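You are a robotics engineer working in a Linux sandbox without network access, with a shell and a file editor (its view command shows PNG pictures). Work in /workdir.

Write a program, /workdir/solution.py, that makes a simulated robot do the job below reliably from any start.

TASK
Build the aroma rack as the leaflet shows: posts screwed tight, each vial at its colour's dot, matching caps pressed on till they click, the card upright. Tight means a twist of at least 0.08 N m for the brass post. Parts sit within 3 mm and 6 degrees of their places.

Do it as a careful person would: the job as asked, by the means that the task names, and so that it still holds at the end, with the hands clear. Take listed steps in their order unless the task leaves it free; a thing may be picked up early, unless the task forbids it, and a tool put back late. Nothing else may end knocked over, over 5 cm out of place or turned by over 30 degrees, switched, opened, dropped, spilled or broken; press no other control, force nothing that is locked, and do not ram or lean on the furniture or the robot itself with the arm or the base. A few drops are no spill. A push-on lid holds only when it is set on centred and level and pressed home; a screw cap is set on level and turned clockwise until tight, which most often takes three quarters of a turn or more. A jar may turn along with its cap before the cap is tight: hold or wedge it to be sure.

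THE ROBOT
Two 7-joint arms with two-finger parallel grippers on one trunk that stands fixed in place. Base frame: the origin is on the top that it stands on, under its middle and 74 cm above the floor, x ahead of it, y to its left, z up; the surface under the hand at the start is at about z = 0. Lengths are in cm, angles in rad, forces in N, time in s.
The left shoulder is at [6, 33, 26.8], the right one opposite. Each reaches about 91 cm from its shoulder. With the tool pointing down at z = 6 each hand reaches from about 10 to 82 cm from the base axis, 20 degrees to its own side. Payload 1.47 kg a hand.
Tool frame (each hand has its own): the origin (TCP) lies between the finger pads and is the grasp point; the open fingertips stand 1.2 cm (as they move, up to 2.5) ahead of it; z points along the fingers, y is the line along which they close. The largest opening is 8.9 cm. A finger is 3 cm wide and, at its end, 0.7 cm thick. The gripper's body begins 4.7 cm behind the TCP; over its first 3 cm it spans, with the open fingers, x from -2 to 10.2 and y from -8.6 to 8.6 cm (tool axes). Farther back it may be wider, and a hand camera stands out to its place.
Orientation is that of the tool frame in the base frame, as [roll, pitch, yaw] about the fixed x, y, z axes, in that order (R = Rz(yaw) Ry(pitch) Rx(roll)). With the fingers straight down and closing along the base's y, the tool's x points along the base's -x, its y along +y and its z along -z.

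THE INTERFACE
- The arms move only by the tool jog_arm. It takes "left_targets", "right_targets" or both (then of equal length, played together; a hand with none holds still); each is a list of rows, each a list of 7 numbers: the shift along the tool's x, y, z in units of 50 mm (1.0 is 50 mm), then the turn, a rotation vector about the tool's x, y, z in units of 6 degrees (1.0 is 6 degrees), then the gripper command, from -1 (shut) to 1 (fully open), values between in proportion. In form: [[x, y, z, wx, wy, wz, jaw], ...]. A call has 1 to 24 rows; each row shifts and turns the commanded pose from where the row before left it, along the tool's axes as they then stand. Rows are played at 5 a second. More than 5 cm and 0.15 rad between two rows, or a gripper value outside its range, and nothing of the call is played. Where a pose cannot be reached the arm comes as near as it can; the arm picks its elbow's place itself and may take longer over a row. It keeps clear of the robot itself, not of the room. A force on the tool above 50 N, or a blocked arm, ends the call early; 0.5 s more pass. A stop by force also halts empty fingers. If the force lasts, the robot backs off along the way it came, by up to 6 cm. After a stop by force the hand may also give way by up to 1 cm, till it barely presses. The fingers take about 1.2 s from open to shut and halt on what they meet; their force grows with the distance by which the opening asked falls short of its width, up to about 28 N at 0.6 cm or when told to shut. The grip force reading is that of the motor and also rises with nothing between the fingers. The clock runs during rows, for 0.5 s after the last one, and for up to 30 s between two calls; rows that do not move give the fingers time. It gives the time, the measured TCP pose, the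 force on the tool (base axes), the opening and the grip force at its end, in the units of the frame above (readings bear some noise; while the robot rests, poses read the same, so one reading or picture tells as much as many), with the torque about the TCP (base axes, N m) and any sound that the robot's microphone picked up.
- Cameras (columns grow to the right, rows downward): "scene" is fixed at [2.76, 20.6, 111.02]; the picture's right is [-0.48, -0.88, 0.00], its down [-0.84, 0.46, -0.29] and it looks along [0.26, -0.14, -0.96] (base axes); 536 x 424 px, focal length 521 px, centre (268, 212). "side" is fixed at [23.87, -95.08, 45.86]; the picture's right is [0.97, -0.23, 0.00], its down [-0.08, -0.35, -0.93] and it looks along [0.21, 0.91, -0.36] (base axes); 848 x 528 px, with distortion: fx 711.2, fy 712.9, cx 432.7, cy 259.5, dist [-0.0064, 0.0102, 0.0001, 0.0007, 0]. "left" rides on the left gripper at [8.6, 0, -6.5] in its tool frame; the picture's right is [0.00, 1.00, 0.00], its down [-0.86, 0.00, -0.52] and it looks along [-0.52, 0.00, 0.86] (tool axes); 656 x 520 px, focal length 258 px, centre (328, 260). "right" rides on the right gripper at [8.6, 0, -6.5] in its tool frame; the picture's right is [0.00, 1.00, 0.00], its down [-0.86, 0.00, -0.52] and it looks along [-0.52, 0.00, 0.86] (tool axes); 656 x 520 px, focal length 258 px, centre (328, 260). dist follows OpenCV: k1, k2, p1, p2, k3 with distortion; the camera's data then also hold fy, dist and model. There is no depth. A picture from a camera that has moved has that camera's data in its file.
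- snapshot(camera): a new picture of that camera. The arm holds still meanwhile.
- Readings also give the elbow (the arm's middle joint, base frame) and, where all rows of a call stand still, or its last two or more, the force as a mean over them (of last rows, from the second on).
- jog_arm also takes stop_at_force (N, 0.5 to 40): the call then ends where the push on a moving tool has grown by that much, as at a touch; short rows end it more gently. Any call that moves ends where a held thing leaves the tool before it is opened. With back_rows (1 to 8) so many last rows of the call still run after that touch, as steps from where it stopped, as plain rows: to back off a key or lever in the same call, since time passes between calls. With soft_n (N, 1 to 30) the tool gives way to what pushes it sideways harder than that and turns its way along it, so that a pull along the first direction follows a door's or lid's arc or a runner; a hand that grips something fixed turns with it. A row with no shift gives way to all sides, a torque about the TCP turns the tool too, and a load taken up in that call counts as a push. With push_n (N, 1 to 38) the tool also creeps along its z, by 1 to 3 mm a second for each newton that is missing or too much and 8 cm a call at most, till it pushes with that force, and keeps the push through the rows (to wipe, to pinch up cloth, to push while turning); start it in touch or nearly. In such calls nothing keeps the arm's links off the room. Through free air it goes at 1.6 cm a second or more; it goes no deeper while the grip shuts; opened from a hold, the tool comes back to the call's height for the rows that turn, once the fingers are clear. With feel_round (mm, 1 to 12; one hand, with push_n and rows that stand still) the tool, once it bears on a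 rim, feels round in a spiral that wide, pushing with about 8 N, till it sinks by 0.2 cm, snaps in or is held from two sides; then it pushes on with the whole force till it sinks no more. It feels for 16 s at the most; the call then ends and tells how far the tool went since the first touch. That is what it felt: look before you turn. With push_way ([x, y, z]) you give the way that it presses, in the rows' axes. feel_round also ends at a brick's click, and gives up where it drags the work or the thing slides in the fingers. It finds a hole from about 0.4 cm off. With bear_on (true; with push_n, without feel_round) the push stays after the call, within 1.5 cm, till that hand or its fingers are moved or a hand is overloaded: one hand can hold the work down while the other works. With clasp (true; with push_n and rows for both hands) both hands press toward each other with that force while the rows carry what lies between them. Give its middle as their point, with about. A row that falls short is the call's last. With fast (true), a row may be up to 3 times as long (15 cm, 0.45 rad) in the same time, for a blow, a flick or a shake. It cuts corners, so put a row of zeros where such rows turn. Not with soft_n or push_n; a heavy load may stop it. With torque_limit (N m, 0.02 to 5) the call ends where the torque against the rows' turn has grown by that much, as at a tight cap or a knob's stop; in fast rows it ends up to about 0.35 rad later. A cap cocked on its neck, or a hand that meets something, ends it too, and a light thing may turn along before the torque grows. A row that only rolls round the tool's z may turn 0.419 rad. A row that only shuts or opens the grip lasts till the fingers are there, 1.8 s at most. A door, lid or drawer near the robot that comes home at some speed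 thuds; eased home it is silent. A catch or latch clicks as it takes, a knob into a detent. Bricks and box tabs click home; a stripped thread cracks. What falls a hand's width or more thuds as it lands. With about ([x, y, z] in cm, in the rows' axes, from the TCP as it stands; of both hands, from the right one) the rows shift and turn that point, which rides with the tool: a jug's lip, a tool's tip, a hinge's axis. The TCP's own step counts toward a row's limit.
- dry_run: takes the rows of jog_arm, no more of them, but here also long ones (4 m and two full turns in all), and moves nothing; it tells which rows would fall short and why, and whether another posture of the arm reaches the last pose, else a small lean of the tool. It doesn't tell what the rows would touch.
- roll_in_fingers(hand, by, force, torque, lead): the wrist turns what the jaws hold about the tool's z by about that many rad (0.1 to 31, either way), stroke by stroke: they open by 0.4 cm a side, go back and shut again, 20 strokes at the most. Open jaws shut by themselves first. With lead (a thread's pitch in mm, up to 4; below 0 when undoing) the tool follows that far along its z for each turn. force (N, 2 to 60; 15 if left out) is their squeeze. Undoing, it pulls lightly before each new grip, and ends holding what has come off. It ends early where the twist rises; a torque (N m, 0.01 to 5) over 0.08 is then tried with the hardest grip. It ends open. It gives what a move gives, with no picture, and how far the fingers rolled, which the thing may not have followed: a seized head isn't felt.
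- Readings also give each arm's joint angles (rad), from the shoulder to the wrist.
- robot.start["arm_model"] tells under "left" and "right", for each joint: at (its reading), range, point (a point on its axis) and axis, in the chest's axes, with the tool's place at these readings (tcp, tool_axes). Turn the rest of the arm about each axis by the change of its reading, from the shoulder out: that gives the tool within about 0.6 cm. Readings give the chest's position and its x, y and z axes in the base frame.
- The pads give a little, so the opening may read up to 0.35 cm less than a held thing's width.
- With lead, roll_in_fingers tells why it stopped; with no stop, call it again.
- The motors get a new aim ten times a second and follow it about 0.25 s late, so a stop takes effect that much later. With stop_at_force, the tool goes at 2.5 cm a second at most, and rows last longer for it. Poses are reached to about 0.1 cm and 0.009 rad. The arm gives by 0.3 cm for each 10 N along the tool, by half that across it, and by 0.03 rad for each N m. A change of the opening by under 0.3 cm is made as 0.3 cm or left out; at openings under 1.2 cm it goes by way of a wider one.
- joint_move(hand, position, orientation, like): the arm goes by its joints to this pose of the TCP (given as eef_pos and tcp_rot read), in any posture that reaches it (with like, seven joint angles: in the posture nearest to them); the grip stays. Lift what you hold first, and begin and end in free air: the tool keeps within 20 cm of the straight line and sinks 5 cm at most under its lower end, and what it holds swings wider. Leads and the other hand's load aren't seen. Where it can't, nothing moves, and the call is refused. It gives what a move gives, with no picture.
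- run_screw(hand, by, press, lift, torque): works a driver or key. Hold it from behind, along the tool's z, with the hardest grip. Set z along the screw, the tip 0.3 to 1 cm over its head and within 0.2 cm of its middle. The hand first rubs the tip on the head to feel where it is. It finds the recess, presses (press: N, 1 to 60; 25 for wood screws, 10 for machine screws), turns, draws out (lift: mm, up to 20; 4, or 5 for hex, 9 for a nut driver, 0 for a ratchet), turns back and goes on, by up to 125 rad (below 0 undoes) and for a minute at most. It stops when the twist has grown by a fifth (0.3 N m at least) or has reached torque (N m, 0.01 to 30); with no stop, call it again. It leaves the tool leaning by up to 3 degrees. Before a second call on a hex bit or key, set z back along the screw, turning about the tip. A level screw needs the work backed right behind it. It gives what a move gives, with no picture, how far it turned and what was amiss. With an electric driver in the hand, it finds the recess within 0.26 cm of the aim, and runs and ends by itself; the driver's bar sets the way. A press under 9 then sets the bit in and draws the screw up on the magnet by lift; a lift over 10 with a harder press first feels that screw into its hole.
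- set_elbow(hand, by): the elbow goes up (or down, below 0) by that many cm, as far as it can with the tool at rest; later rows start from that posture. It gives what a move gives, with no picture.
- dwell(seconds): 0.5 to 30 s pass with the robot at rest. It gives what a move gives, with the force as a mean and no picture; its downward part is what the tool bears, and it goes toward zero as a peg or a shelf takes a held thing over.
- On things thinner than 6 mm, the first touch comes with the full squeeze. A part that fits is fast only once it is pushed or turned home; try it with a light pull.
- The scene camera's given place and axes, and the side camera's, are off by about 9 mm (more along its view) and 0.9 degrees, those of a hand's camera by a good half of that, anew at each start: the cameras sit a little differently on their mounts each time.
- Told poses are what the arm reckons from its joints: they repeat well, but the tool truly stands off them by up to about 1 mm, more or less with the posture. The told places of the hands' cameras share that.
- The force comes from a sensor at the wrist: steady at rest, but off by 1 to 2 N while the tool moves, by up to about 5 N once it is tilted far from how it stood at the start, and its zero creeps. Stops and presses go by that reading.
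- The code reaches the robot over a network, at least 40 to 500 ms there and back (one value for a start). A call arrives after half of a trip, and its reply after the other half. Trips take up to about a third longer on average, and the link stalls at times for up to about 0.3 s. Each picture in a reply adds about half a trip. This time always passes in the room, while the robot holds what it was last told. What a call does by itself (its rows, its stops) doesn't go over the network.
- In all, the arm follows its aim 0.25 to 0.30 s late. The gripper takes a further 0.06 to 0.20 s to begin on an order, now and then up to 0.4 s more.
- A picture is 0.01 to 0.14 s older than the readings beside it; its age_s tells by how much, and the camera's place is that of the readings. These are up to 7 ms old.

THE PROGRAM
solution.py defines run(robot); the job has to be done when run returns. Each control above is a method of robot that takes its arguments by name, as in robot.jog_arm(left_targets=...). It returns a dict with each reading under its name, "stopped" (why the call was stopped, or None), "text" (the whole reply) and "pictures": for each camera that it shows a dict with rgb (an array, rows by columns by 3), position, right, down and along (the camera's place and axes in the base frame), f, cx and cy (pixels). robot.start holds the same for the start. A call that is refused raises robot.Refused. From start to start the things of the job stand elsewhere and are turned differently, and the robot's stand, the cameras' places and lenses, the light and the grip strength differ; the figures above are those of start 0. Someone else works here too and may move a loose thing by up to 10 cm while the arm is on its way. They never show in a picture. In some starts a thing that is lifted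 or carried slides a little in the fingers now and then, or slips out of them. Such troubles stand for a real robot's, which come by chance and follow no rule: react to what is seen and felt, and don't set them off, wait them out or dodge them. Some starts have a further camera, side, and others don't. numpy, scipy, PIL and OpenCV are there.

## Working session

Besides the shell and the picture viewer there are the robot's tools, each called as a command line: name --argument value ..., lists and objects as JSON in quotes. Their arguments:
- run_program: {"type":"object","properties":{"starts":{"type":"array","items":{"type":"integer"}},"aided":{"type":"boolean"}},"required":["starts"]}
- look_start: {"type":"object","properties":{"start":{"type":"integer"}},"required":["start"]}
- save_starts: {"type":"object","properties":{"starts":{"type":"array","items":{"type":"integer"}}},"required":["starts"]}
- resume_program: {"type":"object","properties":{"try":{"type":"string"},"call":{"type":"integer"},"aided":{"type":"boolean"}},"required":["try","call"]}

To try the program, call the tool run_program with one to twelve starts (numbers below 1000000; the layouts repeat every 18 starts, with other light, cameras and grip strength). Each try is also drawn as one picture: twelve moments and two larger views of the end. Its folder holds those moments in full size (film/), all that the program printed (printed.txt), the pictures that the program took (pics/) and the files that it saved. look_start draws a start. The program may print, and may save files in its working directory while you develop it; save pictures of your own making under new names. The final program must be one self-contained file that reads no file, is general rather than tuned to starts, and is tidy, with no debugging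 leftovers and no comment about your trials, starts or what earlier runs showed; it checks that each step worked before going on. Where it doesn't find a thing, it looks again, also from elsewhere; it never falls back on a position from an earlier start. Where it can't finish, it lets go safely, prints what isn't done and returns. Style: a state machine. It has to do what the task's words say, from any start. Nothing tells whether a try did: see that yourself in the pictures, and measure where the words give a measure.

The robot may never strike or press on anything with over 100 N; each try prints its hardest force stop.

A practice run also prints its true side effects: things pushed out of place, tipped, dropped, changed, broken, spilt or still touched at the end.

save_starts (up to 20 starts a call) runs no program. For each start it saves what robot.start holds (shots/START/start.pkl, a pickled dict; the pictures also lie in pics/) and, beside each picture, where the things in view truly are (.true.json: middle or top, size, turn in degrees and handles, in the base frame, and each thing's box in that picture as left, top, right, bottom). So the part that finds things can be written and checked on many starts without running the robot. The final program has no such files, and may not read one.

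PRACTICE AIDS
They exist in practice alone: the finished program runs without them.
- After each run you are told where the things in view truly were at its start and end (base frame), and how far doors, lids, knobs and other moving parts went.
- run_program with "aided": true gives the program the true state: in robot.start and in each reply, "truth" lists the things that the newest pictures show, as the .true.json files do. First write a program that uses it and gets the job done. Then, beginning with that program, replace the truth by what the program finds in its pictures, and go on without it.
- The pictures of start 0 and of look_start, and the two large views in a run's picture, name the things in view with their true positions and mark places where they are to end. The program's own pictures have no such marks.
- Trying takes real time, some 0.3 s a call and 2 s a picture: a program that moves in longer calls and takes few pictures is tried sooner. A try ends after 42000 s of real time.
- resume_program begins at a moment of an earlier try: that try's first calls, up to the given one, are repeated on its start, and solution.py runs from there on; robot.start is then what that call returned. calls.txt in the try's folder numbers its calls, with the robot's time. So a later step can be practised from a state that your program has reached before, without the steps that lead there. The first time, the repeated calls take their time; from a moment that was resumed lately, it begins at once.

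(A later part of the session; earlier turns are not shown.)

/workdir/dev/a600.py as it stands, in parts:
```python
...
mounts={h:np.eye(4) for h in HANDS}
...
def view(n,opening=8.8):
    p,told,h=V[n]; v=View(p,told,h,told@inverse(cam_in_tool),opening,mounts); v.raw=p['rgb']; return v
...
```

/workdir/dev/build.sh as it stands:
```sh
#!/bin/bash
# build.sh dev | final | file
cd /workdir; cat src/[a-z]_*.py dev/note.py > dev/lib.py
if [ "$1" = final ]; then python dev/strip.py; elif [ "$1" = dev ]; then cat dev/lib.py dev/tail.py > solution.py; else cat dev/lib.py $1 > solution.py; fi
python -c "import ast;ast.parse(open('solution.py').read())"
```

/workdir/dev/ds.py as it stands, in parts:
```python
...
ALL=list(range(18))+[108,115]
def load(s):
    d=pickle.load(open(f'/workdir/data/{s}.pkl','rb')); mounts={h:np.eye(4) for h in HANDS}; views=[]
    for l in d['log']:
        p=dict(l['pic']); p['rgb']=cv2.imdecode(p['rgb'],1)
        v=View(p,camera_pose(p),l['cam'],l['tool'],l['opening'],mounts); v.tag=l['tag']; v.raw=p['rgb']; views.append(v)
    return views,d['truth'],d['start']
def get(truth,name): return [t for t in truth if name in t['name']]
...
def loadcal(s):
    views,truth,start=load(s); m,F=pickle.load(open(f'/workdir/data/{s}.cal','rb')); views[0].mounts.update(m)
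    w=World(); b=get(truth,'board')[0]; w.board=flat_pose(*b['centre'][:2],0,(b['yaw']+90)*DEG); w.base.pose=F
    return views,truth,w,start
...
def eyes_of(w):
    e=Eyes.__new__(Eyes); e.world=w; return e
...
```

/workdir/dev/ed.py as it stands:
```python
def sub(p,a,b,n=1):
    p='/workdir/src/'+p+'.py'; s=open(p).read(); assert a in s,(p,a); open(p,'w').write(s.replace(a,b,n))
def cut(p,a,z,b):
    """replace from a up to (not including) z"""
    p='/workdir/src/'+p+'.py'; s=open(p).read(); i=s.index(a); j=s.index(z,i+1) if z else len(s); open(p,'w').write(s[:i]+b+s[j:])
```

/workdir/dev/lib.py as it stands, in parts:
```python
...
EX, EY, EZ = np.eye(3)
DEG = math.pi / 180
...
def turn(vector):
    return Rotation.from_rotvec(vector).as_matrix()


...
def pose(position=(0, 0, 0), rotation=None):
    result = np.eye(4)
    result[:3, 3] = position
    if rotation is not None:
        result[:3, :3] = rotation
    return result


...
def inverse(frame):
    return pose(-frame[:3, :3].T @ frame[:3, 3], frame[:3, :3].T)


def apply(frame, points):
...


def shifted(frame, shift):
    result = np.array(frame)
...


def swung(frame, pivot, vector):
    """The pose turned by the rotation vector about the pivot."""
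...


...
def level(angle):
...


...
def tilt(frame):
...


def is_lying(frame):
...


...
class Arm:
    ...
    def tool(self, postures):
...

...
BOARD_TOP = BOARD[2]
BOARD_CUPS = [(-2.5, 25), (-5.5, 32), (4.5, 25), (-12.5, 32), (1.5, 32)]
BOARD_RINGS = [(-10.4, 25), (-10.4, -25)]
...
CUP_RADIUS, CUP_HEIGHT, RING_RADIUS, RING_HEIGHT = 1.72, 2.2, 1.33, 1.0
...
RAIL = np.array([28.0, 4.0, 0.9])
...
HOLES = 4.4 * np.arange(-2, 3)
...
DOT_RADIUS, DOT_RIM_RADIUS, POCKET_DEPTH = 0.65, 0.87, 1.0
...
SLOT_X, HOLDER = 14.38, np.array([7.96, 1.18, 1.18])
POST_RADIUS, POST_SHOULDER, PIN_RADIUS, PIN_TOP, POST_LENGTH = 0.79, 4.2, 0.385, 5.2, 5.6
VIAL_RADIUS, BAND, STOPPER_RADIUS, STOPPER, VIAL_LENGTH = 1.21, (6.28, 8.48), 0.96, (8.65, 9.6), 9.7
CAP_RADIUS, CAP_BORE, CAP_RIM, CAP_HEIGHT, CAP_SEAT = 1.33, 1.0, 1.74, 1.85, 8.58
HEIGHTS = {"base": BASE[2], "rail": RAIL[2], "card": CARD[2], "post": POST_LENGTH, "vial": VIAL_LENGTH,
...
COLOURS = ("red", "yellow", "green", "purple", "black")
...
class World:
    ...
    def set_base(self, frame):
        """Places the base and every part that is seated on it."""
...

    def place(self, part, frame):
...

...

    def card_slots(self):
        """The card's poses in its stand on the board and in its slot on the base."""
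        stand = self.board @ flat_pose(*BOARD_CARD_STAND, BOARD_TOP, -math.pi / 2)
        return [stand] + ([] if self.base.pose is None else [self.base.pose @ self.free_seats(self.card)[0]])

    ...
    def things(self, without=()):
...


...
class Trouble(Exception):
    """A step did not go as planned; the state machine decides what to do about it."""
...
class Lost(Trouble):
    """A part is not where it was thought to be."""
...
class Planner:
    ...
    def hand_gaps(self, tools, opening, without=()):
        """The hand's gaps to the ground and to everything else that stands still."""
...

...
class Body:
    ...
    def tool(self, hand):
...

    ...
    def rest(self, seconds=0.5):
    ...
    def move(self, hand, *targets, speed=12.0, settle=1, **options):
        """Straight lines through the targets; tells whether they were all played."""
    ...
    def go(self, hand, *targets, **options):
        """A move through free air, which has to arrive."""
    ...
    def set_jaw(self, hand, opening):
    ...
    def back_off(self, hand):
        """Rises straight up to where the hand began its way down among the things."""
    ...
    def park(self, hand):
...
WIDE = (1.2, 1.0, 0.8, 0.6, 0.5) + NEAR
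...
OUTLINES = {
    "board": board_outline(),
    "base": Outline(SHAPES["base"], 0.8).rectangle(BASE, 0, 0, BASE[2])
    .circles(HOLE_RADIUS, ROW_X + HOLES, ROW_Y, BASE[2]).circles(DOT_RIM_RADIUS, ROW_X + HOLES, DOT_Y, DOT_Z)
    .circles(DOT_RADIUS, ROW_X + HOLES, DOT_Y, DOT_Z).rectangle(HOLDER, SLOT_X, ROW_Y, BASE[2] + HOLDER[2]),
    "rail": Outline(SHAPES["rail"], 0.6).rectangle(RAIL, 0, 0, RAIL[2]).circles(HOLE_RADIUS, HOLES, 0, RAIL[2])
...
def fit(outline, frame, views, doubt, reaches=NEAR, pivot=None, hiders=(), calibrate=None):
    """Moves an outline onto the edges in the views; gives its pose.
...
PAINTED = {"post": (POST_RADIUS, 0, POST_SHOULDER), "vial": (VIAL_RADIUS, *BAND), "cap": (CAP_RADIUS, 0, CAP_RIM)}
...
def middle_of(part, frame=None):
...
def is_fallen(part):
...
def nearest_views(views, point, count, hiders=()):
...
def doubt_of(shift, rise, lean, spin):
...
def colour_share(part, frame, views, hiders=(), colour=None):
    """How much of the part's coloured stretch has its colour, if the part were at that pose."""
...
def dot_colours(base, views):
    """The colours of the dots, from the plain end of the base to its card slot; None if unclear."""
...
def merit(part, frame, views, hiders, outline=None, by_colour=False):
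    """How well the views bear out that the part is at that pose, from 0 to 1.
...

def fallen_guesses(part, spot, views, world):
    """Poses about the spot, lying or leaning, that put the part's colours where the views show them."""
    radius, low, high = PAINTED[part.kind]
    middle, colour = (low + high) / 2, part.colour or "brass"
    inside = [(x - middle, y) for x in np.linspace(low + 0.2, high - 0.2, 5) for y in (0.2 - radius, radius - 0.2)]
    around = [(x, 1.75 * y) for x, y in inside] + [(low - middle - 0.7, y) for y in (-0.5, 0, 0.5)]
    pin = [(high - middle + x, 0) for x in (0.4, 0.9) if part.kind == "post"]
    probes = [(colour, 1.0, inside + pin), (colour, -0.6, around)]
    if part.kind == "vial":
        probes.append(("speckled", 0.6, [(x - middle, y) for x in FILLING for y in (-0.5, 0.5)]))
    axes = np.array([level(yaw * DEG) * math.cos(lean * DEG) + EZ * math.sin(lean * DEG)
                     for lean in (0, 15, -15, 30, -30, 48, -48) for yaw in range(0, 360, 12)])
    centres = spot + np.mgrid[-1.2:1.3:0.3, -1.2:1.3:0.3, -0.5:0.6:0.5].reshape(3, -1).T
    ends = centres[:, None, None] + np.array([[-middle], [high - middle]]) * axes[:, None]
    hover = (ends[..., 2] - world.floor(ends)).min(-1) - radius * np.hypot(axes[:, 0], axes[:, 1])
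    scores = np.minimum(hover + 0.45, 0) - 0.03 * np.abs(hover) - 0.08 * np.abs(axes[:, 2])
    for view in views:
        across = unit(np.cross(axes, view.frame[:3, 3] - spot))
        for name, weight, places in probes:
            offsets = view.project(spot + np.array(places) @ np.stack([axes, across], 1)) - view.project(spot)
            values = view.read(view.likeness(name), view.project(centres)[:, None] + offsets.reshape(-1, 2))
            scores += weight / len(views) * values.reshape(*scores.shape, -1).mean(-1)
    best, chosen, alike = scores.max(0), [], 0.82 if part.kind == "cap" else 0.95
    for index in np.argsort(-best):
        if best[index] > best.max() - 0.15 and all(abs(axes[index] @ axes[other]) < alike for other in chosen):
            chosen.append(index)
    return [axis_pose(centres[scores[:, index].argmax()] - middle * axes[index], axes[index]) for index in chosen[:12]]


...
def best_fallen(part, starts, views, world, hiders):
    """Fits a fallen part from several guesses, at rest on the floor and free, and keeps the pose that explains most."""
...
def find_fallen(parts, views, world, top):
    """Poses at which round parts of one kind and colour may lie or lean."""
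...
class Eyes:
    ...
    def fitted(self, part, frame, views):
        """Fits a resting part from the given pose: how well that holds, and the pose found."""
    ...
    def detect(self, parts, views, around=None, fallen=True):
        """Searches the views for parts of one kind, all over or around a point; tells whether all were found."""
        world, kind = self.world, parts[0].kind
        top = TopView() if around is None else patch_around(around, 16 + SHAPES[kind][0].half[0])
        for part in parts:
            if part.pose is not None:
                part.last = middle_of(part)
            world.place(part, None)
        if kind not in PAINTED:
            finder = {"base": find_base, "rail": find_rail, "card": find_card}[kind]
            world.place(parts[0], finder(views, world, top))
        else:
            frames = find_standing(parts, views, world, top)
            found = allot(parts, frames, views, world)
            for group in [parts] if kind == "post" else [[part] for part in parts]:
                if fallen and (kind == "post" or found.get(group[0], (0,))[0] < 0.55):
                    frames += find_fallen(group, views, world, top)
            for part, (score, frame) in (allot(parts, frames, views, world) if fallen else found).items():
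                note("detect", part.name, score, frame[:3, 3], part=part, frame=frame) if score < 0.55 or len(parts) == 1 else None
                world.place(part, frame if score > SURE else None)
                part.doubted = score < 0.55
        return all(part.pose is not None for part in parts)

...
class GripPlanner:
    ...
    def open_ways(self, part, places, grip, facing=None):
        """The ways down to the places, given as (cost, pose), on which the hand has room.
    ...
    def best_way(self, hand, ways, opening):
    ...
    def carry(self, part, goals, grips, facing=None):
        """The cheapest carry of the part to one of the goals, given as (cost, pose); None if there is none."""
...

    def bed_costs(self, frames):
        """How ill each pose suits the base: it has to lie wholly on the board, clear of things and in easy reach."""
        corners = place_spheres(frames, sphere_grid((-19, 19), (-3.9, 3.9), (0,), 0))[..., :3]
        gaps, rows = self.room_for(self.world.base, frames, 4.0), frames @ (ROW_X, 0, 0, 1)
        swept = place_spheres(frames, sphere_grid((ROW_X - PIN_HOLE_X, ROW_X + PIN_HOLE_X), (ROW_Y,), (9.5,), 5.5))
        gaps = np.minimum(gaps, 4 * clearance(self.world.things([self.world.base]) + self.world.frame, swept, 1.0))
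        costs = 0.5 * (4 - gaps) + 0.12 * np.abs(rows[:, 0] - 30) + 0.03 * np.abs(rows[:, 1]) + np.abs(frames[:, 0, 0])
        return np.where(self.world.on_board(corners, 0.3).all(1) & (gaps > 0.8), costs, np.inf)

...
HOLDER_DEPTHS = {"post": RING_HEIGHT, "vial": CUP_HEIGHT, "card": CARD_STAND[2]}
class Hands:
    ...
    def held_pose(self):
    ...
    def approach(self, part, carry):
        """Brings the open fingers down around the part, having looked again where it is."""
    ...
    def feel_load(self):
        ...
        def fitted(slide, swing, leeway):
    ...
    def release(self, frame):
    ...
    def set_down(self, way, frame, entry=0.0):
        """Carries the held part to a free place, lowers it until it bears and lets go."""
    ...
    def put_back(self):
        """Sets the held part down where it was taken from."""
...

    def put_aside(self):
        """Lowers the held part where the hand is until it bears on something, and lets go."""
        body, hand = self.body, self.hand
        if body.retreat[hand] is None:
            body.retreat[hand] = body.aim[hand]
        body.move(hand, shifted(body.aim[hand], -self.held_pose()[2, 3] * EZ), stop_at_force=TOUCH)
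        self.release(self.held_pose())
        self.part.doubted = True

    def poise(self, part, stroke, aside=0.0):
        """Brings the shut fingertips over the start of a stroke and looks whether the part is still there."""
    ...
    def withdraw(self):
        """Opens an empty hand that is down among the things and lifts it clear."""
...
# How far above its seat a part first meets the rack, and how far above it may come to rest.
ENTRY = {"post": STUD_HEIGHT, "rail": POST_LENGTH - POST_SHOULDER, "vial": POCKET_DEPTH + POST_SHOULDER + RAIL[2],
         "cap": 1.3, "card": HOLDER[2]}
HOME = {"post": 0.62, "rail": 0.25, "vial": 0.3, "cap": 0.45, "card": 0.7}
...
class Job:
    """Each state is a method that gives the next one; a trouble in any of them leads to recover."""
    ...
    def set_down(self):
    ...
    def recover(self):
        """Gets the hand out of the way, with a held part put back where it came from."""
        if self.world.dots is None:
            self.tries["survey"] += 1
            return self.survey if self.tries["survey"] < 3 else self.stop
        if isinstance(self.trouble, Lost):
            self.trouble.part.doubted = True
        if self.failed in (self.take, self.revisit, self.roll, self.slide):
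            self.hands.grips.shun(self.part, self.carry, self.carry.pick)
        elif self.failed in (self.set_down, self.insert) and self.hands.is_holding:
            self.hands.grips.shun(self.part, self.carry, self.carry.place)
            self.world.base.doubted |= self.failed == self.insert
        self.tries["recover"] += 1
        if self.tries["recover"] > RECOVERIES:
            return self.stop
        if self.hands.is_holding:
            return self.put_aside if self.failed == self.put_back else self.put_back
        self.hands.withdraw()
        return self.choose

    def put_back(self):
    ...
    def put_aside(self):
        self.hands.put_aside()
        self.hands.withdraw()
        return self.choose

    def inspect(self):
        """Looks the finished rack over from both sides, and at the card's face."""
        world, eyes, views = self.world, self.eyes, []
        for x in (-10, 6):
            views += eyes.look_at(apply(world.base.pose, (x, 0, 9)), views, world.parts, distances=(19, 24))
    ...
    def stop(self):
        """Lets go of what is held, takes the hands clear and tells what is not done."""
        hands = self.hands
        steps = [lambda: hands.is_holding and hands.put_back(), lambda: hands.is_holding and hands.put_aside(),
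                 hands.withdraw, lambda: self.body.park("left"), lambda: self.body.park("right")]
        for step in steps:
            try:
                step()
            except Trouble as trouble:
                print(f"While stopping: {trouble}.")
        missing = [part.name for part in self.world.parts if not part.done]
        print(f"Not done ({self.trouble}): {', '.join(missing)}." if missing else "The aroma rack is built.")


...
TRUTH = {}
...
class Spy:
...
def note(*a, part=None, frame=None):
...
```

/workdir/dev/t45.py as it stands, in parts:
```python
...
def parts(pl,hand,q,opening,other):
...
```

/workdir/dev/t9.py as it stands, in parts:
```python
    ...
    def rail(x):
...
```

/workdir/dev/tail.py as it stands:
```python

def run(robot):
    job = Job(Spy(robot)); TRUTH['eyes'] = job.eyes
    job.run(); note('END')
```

```bash
cd /workdir/dev && cat > _e.py <<'EOF'
from ed import *
sub('c_world','''    def card_slots(self):''','''    def mouths(self, kind):
        """The holders in which a part of that kind may stick aslant: the middle of each rim, with the depth below."""
        if kind == "post":
            return [(apply(self.board, (*ring, BOARD_TOP + RING_HEIGHT)), RING_HEIGHT) for ring in BOARD_RINGS]
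        cups = [(apply(self.board, (*cup, BOARD_TOP + CUP_HEIGHT)), CUP_HEIGHT) for cup in BOARD_CUPS]
        holes = [(apply(self.rail.pose, (x, 0, RAIL[2])), HOLE_DEPTH) for x in HOLES if self.rail.seat is not None]
        return cups + holes if kind == "vial" else []

    def card_slots(self):''')
sub('c_world','''CAP_RADIUS, CAP_BORE,''','''HOLE_DEPTH = POCKET_DEPTH + POST_SHOULDER + RAIL[2]
CAP_RADIUS, CAP_BORE,''')
sub('k_fit','''"vial": POCKET_DEPTH + POST_SHOULDER + RAIL[2],
         "cap": 1.3, "card": HOLDER[2]}''','''"vial": HOLE_DEPTH, "cap": 1.3, "card": HOLDER[2]}''')
sub('g_find','''def fallen_guesses(''','''def find_cocked(part, views, world):
    """Poses at which a round part may have dropped into a holder and stuck in it, aslant or short of the bottom."""
    outline, hiders, frames = OUTLINES[part.kind], world.things([part]), []
    for mouth, depth in world.mouths(part.kind):
        near = nearest_views(views, mouth + 2 * EZ, 4)
        starts = [swung(pose(mouth + (rise - depth) * EZ), mouth, lean * DEG * level(yaw * DEG))
                  for rise in (0.3, min(1.1, 0.6 * depth)) for lean in (3, 9, 15, 22) for yaw in range(0, 360, 30)]
        shares = np.array([colour_share(part, start, near, hiders) or 0.0 for start in starts])
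        fits = [fit(outline, starts[index], near, doubt_of(0.15, 0.5, 0.1, 1e-3), WIDE[3:], pose(mouth), hiders)
                for index in np.argsort(-shares)[:8] if shares[index] > 0.2 and len(near) > 1]
        best = max(fits, key=lambda frame: merit(part, frame, near, hiders), default=None)
        if best is not None and (tilt(best) > 6 * DEG or best[2, 3] > mouth[2] - depth + 0.6):
            frames.append(best)
    return frames


def fallen_guesses(''')
sub('h_eyes','''                    frames += find_fallen(group, views, world, top)
''','''                    frames += find_fallen(group, views, world, top)
            frames += find_cocked(parts[0], views, world) if len(parts) == 1 else []
''')
sub('i_grip','''    def bed_costs(''','''    def refuge(self, part, carry):
        """The way down to a free place for a round part that is held as in the carry; None if there is none."""
        if part.kind not in PAINTED:
            return None
        places = self.couches if is_lying(carry.pick.frame) else self.stands
        ways = self.open_ways(part, places(part, middle_of(part)), carry.grip)
        way = self.best_way(carry.hand, ways, carry.grip.opening) if ways else None
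        return way if way and way.cost < np.inf else None

    def bed_costs(''')
sub('j_hands','''    def put_aside(self):
        """Lowers''','''    def put_aside(self):
        """Sets the held part down on a free place, where it can be taken again even if it topples."""
        self.feel_load()
        way = self.grips.refuge(self.part, self.carry)
        if way is None:
            raise Trouble(f"there is no free place for the {self.part.name}")
        self.set_down(way, way.frame)

    def put_down(self):
        """Lowers''')
sub('z_job','''        """Gets the hand out of the way, with a held part put back where it came from."""''',
'''        """Gets the hand out of the way; a held part is put back, else aside, else down where it is."""''')
sub('z_job','''            return self.put_aside if self.failed == self.put_back else self.put_back
''','''            return {self.put_back: self.put_aside, self.put_aside: self.put_down}.get(self.failed, self.put_back)
''')
sub('z_job','''        self.hands.put_aside()
        self.hands.withdraw()
''','''        self.hands.put_aside()
        self.part.doubted = True
        return self.choose

    def put_down(self):
        self.hands.put_down()
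        self.hands.withdraw()
''')
sub('z_job','''        steps = [lambda: hands.is_holding and hands.put_back(), lambda: hands.is_holding and hands.put_aside(),
                 hands.withdraw, lambda: self.body.park("left"), lambda: self.body.park("right")]
        for step in steps:
            try:
                step()
''','''        releases = [hands.put_back, hands.put_aside, hands.put_down]
        for step in [*releases, hands.withdraw, lambda: self.body.park("left"), lambda: self.body.park("right")]:
            try:
                if hands.is_holding or step not in releases:
                    step()
''')
EOF
python _e.py && cd .. && cat src/[a-z]_*.py dev/note.py > dev/lib.py && cat > dev/a600d.py <<'EOF'
from a600 import *
m,F,B=pickle.load(open('/workdir/data/600.cal','rb')); mounts.update(m)
w,P0,best=pickle.load(open('/workdir/data/600.w','rb')); red=w.vials[0]; w.set_base(w.base.pose)
e=eyes_of(w)
for group in ([272,275],[272,275,278],[n for n in V if 280<n<300],[n for n in V if 300<n<320],[315,318],[318,322]):
    w.place(red,None); vv=[view(n) for n in group]; t=time.process_time()
    print(group,e.detect([red],vv,np.array([*P0[:2,3],1.5])),round(time.process_time()-t,1))
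    if red.pose is not None:
        print('   ',red.pose[:3,3]-P0[:3,3],tilt(red.pose)/DEG,apply(red.pose,8*EZ)-apply(P0,8*EZ),red.doubted,merit(red,red.pose,vv,w.things([red])))
        if is_fallen(red):
            vv=[view(n) for n in (278,322)]
            f=best_fallen(red,[red.pose],vv,w,w.things([red])); print('    study',f[:3,3]-P0[:3,3],tilt(f)/DEG,e.fitted(red,f,vv)[0])
EOF
cd dev && python a600d.py
```

```text
[272, 275] True 1.6
    [-0.42 -0.08  1.08] 16.606074421309906 [1.2  1.62 0.75] False 0.7321521980579938
    study [-0.36  0.16  0.98] 15.13184483787707 0.7259907737330354
[272, 275, 278] True 4.0
    [-0.42 -0.04  1.05] 16.285592926380826 [1.19 1.61 0.73] False 0.7406845286298059
    study [-0.36  0.17  0.98] 15.082214381686057 0.7208093630796454
[282, 285, 288, 291, 294, 297] True 2.8
    [-0.61  0.06  1.86] 16.329497582147326 [1.29 1.38 1.54] False 0.7271230752878077
    study [-0.38  0.05  0.98] 15.876350113768035 0.7265975372985742
[303, 306, 309, 312, 315, 318] True 3.6
    [-0.36 -0.01  1.01] 15.942478639208542 [1.16 1.66 0.71] False 0.7826165211420746
    study [-0.35  0.15  0.98] 15.137724688877084 0.7213415415101555
[315, 318] True 2.5
    [-0.41 -0.06  1.01] 16.432671949696847 [1.16 1.66 0.69] False 0.7991725443768439
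    study [-0.36  0.16  0.98] 15.187380910477852 0.7228070332507757
[318, 322] True 1.8
    [-0.36 -0.01  0.99] 15.954631917398101 [1.17 1.66 0.69] False 0.7380886919077476
    study [-0.42 -0.02  1.  ] 16.365700435959486 0.7284633195063211
```

```bash
cd /workdir/dev && cat > t600.py <<'EOF'
from ds import *
from multiprocessing import Pool
def one(s):
    cv2.setNumThreads(1)
    views,truth,w,start=loadcal(s); e=eyes_of(w); out=[]
    w.dots=dot_colours(w.base.pose,views) or list(COLOURS)
    for parts in ([w.rail],[w.card],w.vials,w.caps,w.posts): e.detect(parts,views,fallen=parts is w.posts)
    rng=np.random.default_rng(s); n=bad=0
    for p in w.vials+w.posts:
        if p.pose is None: continue
        good=p.pose.copy(); near=nearest_views(views,middle_of(p),6)
        for k in (len(near),2,3):
            vv=[near[i] for i in rng.permutation(len(near))[:k]]
            if len(vv)<2: continue
            w.place(p,None); n+=1
            hid=w.things([p]); fr=find_cocked(p,vv,w); true=merit(p,good,nearest_views(vv,middle_of(p,good),4,hid),hid,by_colour=True)
            for f in fr:
                sc=merit(p,f,nearest_views(vv,middle_of(p,f),4,hid),hid,by_colour=True)
                if sc>min(true,0.4): out.append(f'{s} {p.name} k{k} true {true:.2f} cocked {sc:.2f} tilt {tilt(f)/DEG:.0f} off {f[:3,3]-good[:3,3]}'+(' WINS' if sc>max(true,0.4) else ''))
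            w.place(p,good)
    return n,out
with Pool(6) as P:
    R=P.map(one,ALL)
print(sum(r[0] for r in R)); print('\n'.join(l for r in R for l in r[1]))
EOF
nproc; time OMP_NUM_THREADS=1 python t600.py
```

```text
2
417
2 black vial k2 true 0.72 cocked 0.43 tilt 22 off [-14.43   0.37   0.73]
3 black vial k2 true 0.77 cocked 0.57 tilt 16 off [-0.19  0.18  1.33]
5 black vial k2 true 0.48 cocked 0.43 tilt 21 off [ 3.41 -7.31  0.14]
real	7m16.227s
user	14m12.591s
sys	0m8.429s
```

```bash
cd /workdir && cat > dev/p24.py <<'EOF'

class Probe(Job):
    plans = None
    def lose(self, why):
        h, b = self.hands, self.body
        at = h.held_pose(); h.release(at); b.rest(1.0); b.back_off(h.hand)
        self.part.last, self.part.pose = middle_of(self.part, at), None
        note('SABOTAGE', why, self.part.name)
        raise Lost(self.part, why)
    def take(self):
        h, b, part = self.hands, self.body, self.part
        todo = self.plans.get(part.kind)
        if self.seat is None or not todo or todo[0] != 'cock' or tilt(part.pose) > 0.05:
            return Job.take(self)
        todo.pop(0)
        h.approach(part, self.carry); hand = h.hand
        h.width = b.set_jaw(hand, 0.0)
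        b.load[hand] = (part, inverse(b.tool(hand)) @ h.origin)
        depth = HOLDER_DEPTHS[part.kind]; rise, lean = (1.1, 16) if part.kind == 'vial' else (0.35, 17)
        mouth = h.origin[:3, 3] + depth * EZ
        b.go(hand, shifted(b.aim[hand], rise * EZ), speed=3)
        across = b.aim[hand][:3, 1]
        options = [swung(b.aim[hand], mouth, s * lean * DEG * across) for s in (1, -1)]
        goal = max(options, key=lambda t: np.min(b.planner.hand_gaps(t[None], 4.0, [part])))
        b.move(hand, goal, speed=2, stop_at_force=8)
        b.move(hand, shifted(b.aim[hand], -0.3 * h.held_pose()[:3, 2]), speed=0.5, stop_at_force=2)
        self.lose('cocked')
    def insert(self):
        h, b, part = self.hands, self.body, self.part
        todo = self.plans.get(part.kind); hand = h.hand
        if not todo or todo[0] == 'cock':
            return Job.insert(self)
        what = todo.pop(0)
        if what == 'crooked':
            pinch = pose(1.5 * EZ)
            b.load[hand] = part, pinch @ pose(rotation=turn(EY * 13 * DEG)) @ inverse(pinch) @ b.load[hand][1]
            note('SABOTAGE crooked', part.name)
            return Job.insert(self)
        self.fitter.insert(self.seat)
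        b.go(hand, shifted(b.aim[hand], 1.3 * EZ), speed=3)
        mouth = (self.world.base.pose @ self.seat)[:3, 3] + (HOLE_DEPTH - 0.45) * EZ
        b.move(hand, swung(b.aim[hand], mouth, 5 * DEG * b.aim[hand][:3, 1]), speed=2, stop_at_force=6)
        b.move(hand, shifted(b.aim[hand], -0.5 * EZ), speed=0.5, stop_at_force=2)
        self.lose('short')
    def choose(self):
        if all(v.done for v in self.world.vials): return self.stop
        return Job.choose(self)

def run(robot):
    job = Probe(Spy(robot)); TRUTH['eyes'] = job.eyes
    job.plans = {'post': ['cock'], 'vial': ['cock', 'crooked', 'short', 'cock']}
    job.run(); note('END')
EOF
dev/build.sh dev/p24.py
```

```text
(no output)
```

run_program --starts '[600,576,577,578]' --aided true

```text
start 600: the program ran to its end; ended at 3404 s after 1409 calls; force stops 0; side effects: none; picture: runs/083_start600/film.png
truly, at the start (base frame, cm): aroma rack base middle [12.0, -1.0, 2.4], turned -92.0 degrees; holed rail middle [45.8, -5.1, 1.3], turned -160.0 degrees; cherry vial middle [26.8, 18.1, 5.8], turned -89.0 degrees; lemon vial middle [23.6, 25.1, 5.8], turned -89.0 degrees; mint vial middle [33.8, 18.2, 5.8], turned -89.0 degrees; violet vial middle [16.6, 25.0, 5.8], turned -89.0 degrees; pepper vial middle [30.6, 25.2, 5.8], turned -89.0 degrees; key card middle [39.7, -34.7, 5.4], turned -89.0 degrees; brass post middle [19.3, 18.0, 3.7], turned -89.0 degrees; brass post middle [22.6, -33.9, 1.7], turned 136.0 degrees; red vial cap middle [25.2, -43.6, 1.8], turned -53.0 degrees; yellow vial cap middle [26.1, -25.9, 1.8], turned 0.0 degrees; green vial cap middle [33.6, -41.7, 1.8], turned 127.0 degrees; purple vial cap middle [34.1, -31.8, 1.8], turned -89.0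 degrees; black vial cap middle [-5.0, -32.4, 0.9], turned -50.0 degrees; aroma rack leaflet middle [57.7, -46.8, 13.3], turned -90.0 degrees
truly, at the end (base frame, cm): aroma rack base middle [25.7, -5.5, 2.6], turned -108.0 degrees; holed rail middle [27.2, -1.9, 7.8], turned 72.0 degrees; cherry vial middle [29.9, 6.5, 7.0], turned 83.0 degrees; lemon vial middle [23.7, 25.1, 5.8], turned -89.0 degrees; mint vial middle [33.8, 18.2, 5.8], turned -89.0 degrees; violet vial middle [16.7, 25.0, 5.8], turned -89.0 degrees; pepper vial middle [30.7, 25.2, 5.8], turned -89.0 degrees; key card middle [40.0, -34.7, 5.4], turned -89.0 degrees; brass post middle [31.1, 10.2, 5.9], turned -6.0 degrees; brass post middle [23.3, -13.8, 5.9], turned -106.0 degrees; red vial cap middle [25.2, -43.6, 1.8], turned -53.0 degrees; yellow vial cap middle [26.1, -25.9, 1.8], turned 0.0 degrees; green vial cap middle [33.6, -41.7, 1.8], turned 127.0 degrees; purple vial cap middle [34.1, -31.8, 1.8], turned -89.0 degrees; black vial cap middle [-5.0, -32.4, 0.9], turned -50.0 degrees
truly, parts that move: door lever turns from 0 (shut) to 40 (open) degrees: -0 at the start, -0 to -0 on the way, -0 at the end
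Not done (the red vial is nowhere to be seen): red vial, yellow vial, green vial, purple vial, black vial, red cap, yellow cap, green cap, purple cap, black cap, card.

start 576: the program ran to its end; ended at 1363 s after 646 calls; force stops 0; side effects: none; picture: runs/083_start576/film.png
truly, at the start (base frame, cm): aroma rack base middle [22.7, 6.3, 2.6], turned 86.0 degrees; holed rail middle [43.6, 14.7, 1.4], turned 56.0 degrees; cherry vial middle [32.0, 32.9, 5.8], turned -91.0 degrees; lemon vial middle [29.2, 39.9, 5.8], turned -91.0 degrees; mint vial middle [39.0, 32.7, 5.8], turned -91.0 degrees; violet vial middle [22.2, 40.1, 5.8], turned -91.0 degrees; pepper vial middle [36.2, 39.8, 5.8], turned -91.0 degrees; key card middle [43.0, -20.3, 5.4], turned -91.0 degrees; brass post middle [19.1, 32.6, 1.7], turned 119.0 degrees; brass post middle [23.6, -17.0, 3.7], turned -91.0 degrees; red vial cap middle [26.2, -29.2, 1.8], turned 84.0 degrees; yellow vial cap middle [31.0, -19.2, 1.8], turned 133.0 degrees; green vial cap middle [35.4, -26.7, 1.8], turned -6.0 degrees; purple vial cap middle [40.0, -14.9, 1.8], turned 88.0 degrees; black vial cap middle [23.0, -22.4, 1.8], turned 154.0 degrees; beige work board middle [34.1, 7.8, 1.6], turned -91.0 degrees
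truly, at the end (base frame, cm): aroma rack base middle [22.8, 8.6, 2.6], turned 90.0 degrees; holed rail middle [22.6, 4.6, 7.8], turned 90.0 degrees; cherry vial middle [22.5, -4.2, 7.8], turned -35.0 degrees; lemon vial middle [29.2, 39.9, 5.8], turned -91.0 degrees; mint vial middle [39.0, 32.8, 5.8], turned -91.0 degrees; violet vial middle [22.2, 40.1, 5.8], turned -91.0 degrees; pepper vial middle [36.2, 39.8, 5.8], turned -91.0 degrees; key card middle [43.0, -20.3, 5.4], turned -91.0 degrees; brass post middle [22.5, 17.2, 5.9], turned 149.0 degrees; brass post middle [22.5, -8.0, 5.9], turned 73.0 degrees; red vial cap middle [26.2, -29.2, 1.8], turned 84.0 degrees; yellow vial cap middle [31.0, -19.2, 1.8], turned 133.0 degrees; green vial cap middle [35.4, -26.7, 1.8], turned -6.0 degrees; purple vial cap middle [40.0, -14.9, 1.8], turned 88.0 degrees; black vial cap middle [23.0, -22.4, 1.8], turned 154.0 degrees
truly, parts that move: door lever turns from 0 (shut) to 40 (open) degrees: -0 at the start, -0 to -0 on the way, -0 at the end
Not done (the red vial is nowhere to be seen): red vial, yellow vial, green vial, purple vial, black vial, red cap, yellow cap, green cap, purple cap, black cap, card.

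start 577: the program ran to its end; ended at 4427 s after 2126 calls; force stops 1, the hardest at 141 N; side effects: none; picture: runs/083_start577/film.png
truly, at the start (base frame, cm): aroma rack base middle [15.1, 0.4, 2.6], turned 98.0 degrees; holed rail middle [44.7, 11.6, 1.4], turned -44.0 degrees; cherry vial middle [27.1, 26.3, 5.8], turned -91.0 degrees; lemon vial middle [24.2, 33.4, 5.8], turned -91.0 degrees; mint vial middle [34.1, 26.3, 5.8], turned -91.0 degrees; violet vial middle [17.2, 33.4, 5.8], turned -91.0 degrees; pepper vial middle [31.2, 33.3, 5.8], turned -91.0 degrees; key card middle [38.5, -26.8, 5.4], turned -91.0 degrees; brass post middle [9.7, 24.0, 0.8], turned 116.0 degrees; brass post middle [9.0, -21.3, 0.8], turned -86.0 degrees; red vial cap middle [22.9, -32.0, 1.8], turned 49.0 degrees; yellow vial cap middle [26.6, -23.7, 1.8], turned -91.0 degrees; green vial cap middle [30.5, -30.7, 1.8], turned -91.0 degrees; purple vial cap middle [33.1, -23.7, 1.8], turned -91.0 degrees; black vial cap middle [17.5, -35.0, 1.8], turned 111.0 degrees; beige work board middle [29.3, 1.3, 1.6], turned -91.0 degrees
truly, at the end (base frame, cm): aroma rack base middle [28.1, 1.7, 2.6], turned 99.0 degrees; holed rail middle [28.4, -2.3, 7.9], turned -81.0 degrees; cherry vial middle [29.8, -10.9, 7.9], turned -135.0 degrees; lemon vial middle [24.2, 33.4, 5.8], turned -91.0 degrees; mint vial middle [34.1, 26.3, 5.8], turned -91.0 degrees; violet vial middle [17.2, 33.4, 5.8], turned -91.0 degrees; pepper vial middle [31.2, 33.3, 5.8], turned -91.0 degrees; key card middle [38.5, -26.8, 5.4], turned -91.0 degrees; brass post middle [30.4, -14.8, 5.9], turned 111.0 degrees; brass post middle [26.4, 10.1, 5.9], turned 45.0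 degrees; red vial cap middle [22.9, -32.0, 1.8], turned 49.0 degrees; yellow vial cap middle [26.6, -23.7, 1.8], turned -91.0 degrees; green vial cap middle [30.5, -30.7, 1.8], turned -91.0 degrees; purple vial cap middle [33.1, -23.7, 1.8], turned -91.0 degrees; black vial cap middle [17.5, -35.0, 1.8], turned 111.0 degrees
truly, parts that move: door lever turns from 0 (shut) to 40 (open) degrees: -0 at the start, -0 to -0 on the way, -0 at the end
Not done (the red vial could not be fitted): red vial, yellow vial, green vial, purple vial, black vial, red cap, yellow cap, green cap, purple cap, black cap, card.

start 578: the program ran to its end; ended at 1418 s after 731 calls; force stops 0; side effects: none; picture: runs/083_start578/film.png
truly, at the start (base frame, cm): aroma rack base middle [20.4, 2.2, 2.6], turned -90.0 degrees; holed rail middle [42.2, -9.0, 1.4], turned 178.0 degrees; cherry vial middle [28.2, 27.2, 5.8], turned -90.0 degrees; lemon vial middle [25.2, 34.2, 5.8], turned -90.0 degrees; mint vial middle [35.2, 27.2, 5.8], turned -90.0 degrees; violet vial middle [18.2, 34.2, 5.8], turned -90.0 degrees; pepper vial middle [32.2, 34.2, 5.8], turned -90.0 degrees; key card middle [40.2, -25.8, 5.4], turned -90.0 degrees; brass post middle [12.4, 23.0, 0.8], turned -87.0 degrees; brass post middle [16.3, -24.1, 1.7], turned -144.0 degrees; red vial cap middle [25.2, -29.8, 1.8], turned -90.0 degrees; yellow vial cap middle [27.6, -24.3, 1.8], turned 103.0 degrees; green vial cap middle [37.0, -27.5, 1.8], turned -33.0 degrees; purple vial cap middle [34.7, -22.8, 1.8], turned -90.0 degrees; black vial cap middle [23.3, -34.0, 1.8], turned 88.0 degrees; beige work board middle [30.7, 2.2, 1.6], turned -90.0 degrees
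truly, at the end (base frame, cm): aroma rack base middle [20.2, 2.5, 2.6], turned -90.0 degrees; holed rail middle [20.5, 6.5, 7.8], turned -90.0 degrees; cherry vial middle [20.5, 15.4, 7.0], turned 68.0 degrees; lemon vial middle [20.5, 10.9, 7.0], turned -165.0 degrees; mint vial middle [20.6, 6.4, 7.0], turned -105.0 degrees; violet vial middle [20.4, 2.1, 7.0], turned -17.0 degrees; pepper vial middle [20.5, -2.3, 7.0], turned -119.0 degrees; key card middle [40.2, -25.8, 5.4], turned -90.0 degrees; brass post middle [20.5, -6.1, 5.9], turned 174.0 degrees; red vial cap middle [25.2, -29.8, 1.8], turned -90.0 degrees; yellow vial cap middle [27.6, -24.3, 1.8], turned 103.0 degrees; green vial cap middle [37.0, -27.5, 1.8], turned -33.0 degrees; purple vial cap middle [34.7, -22.8, 1.8], turned -90.0 degrees; black vial cap middle [23.3, -34.0, 1.8], turned 88.0 degrees
Not done (the red vial did not stay where it was set): red cap, yellow cap, green cap, purple cap, black cap, card.
```

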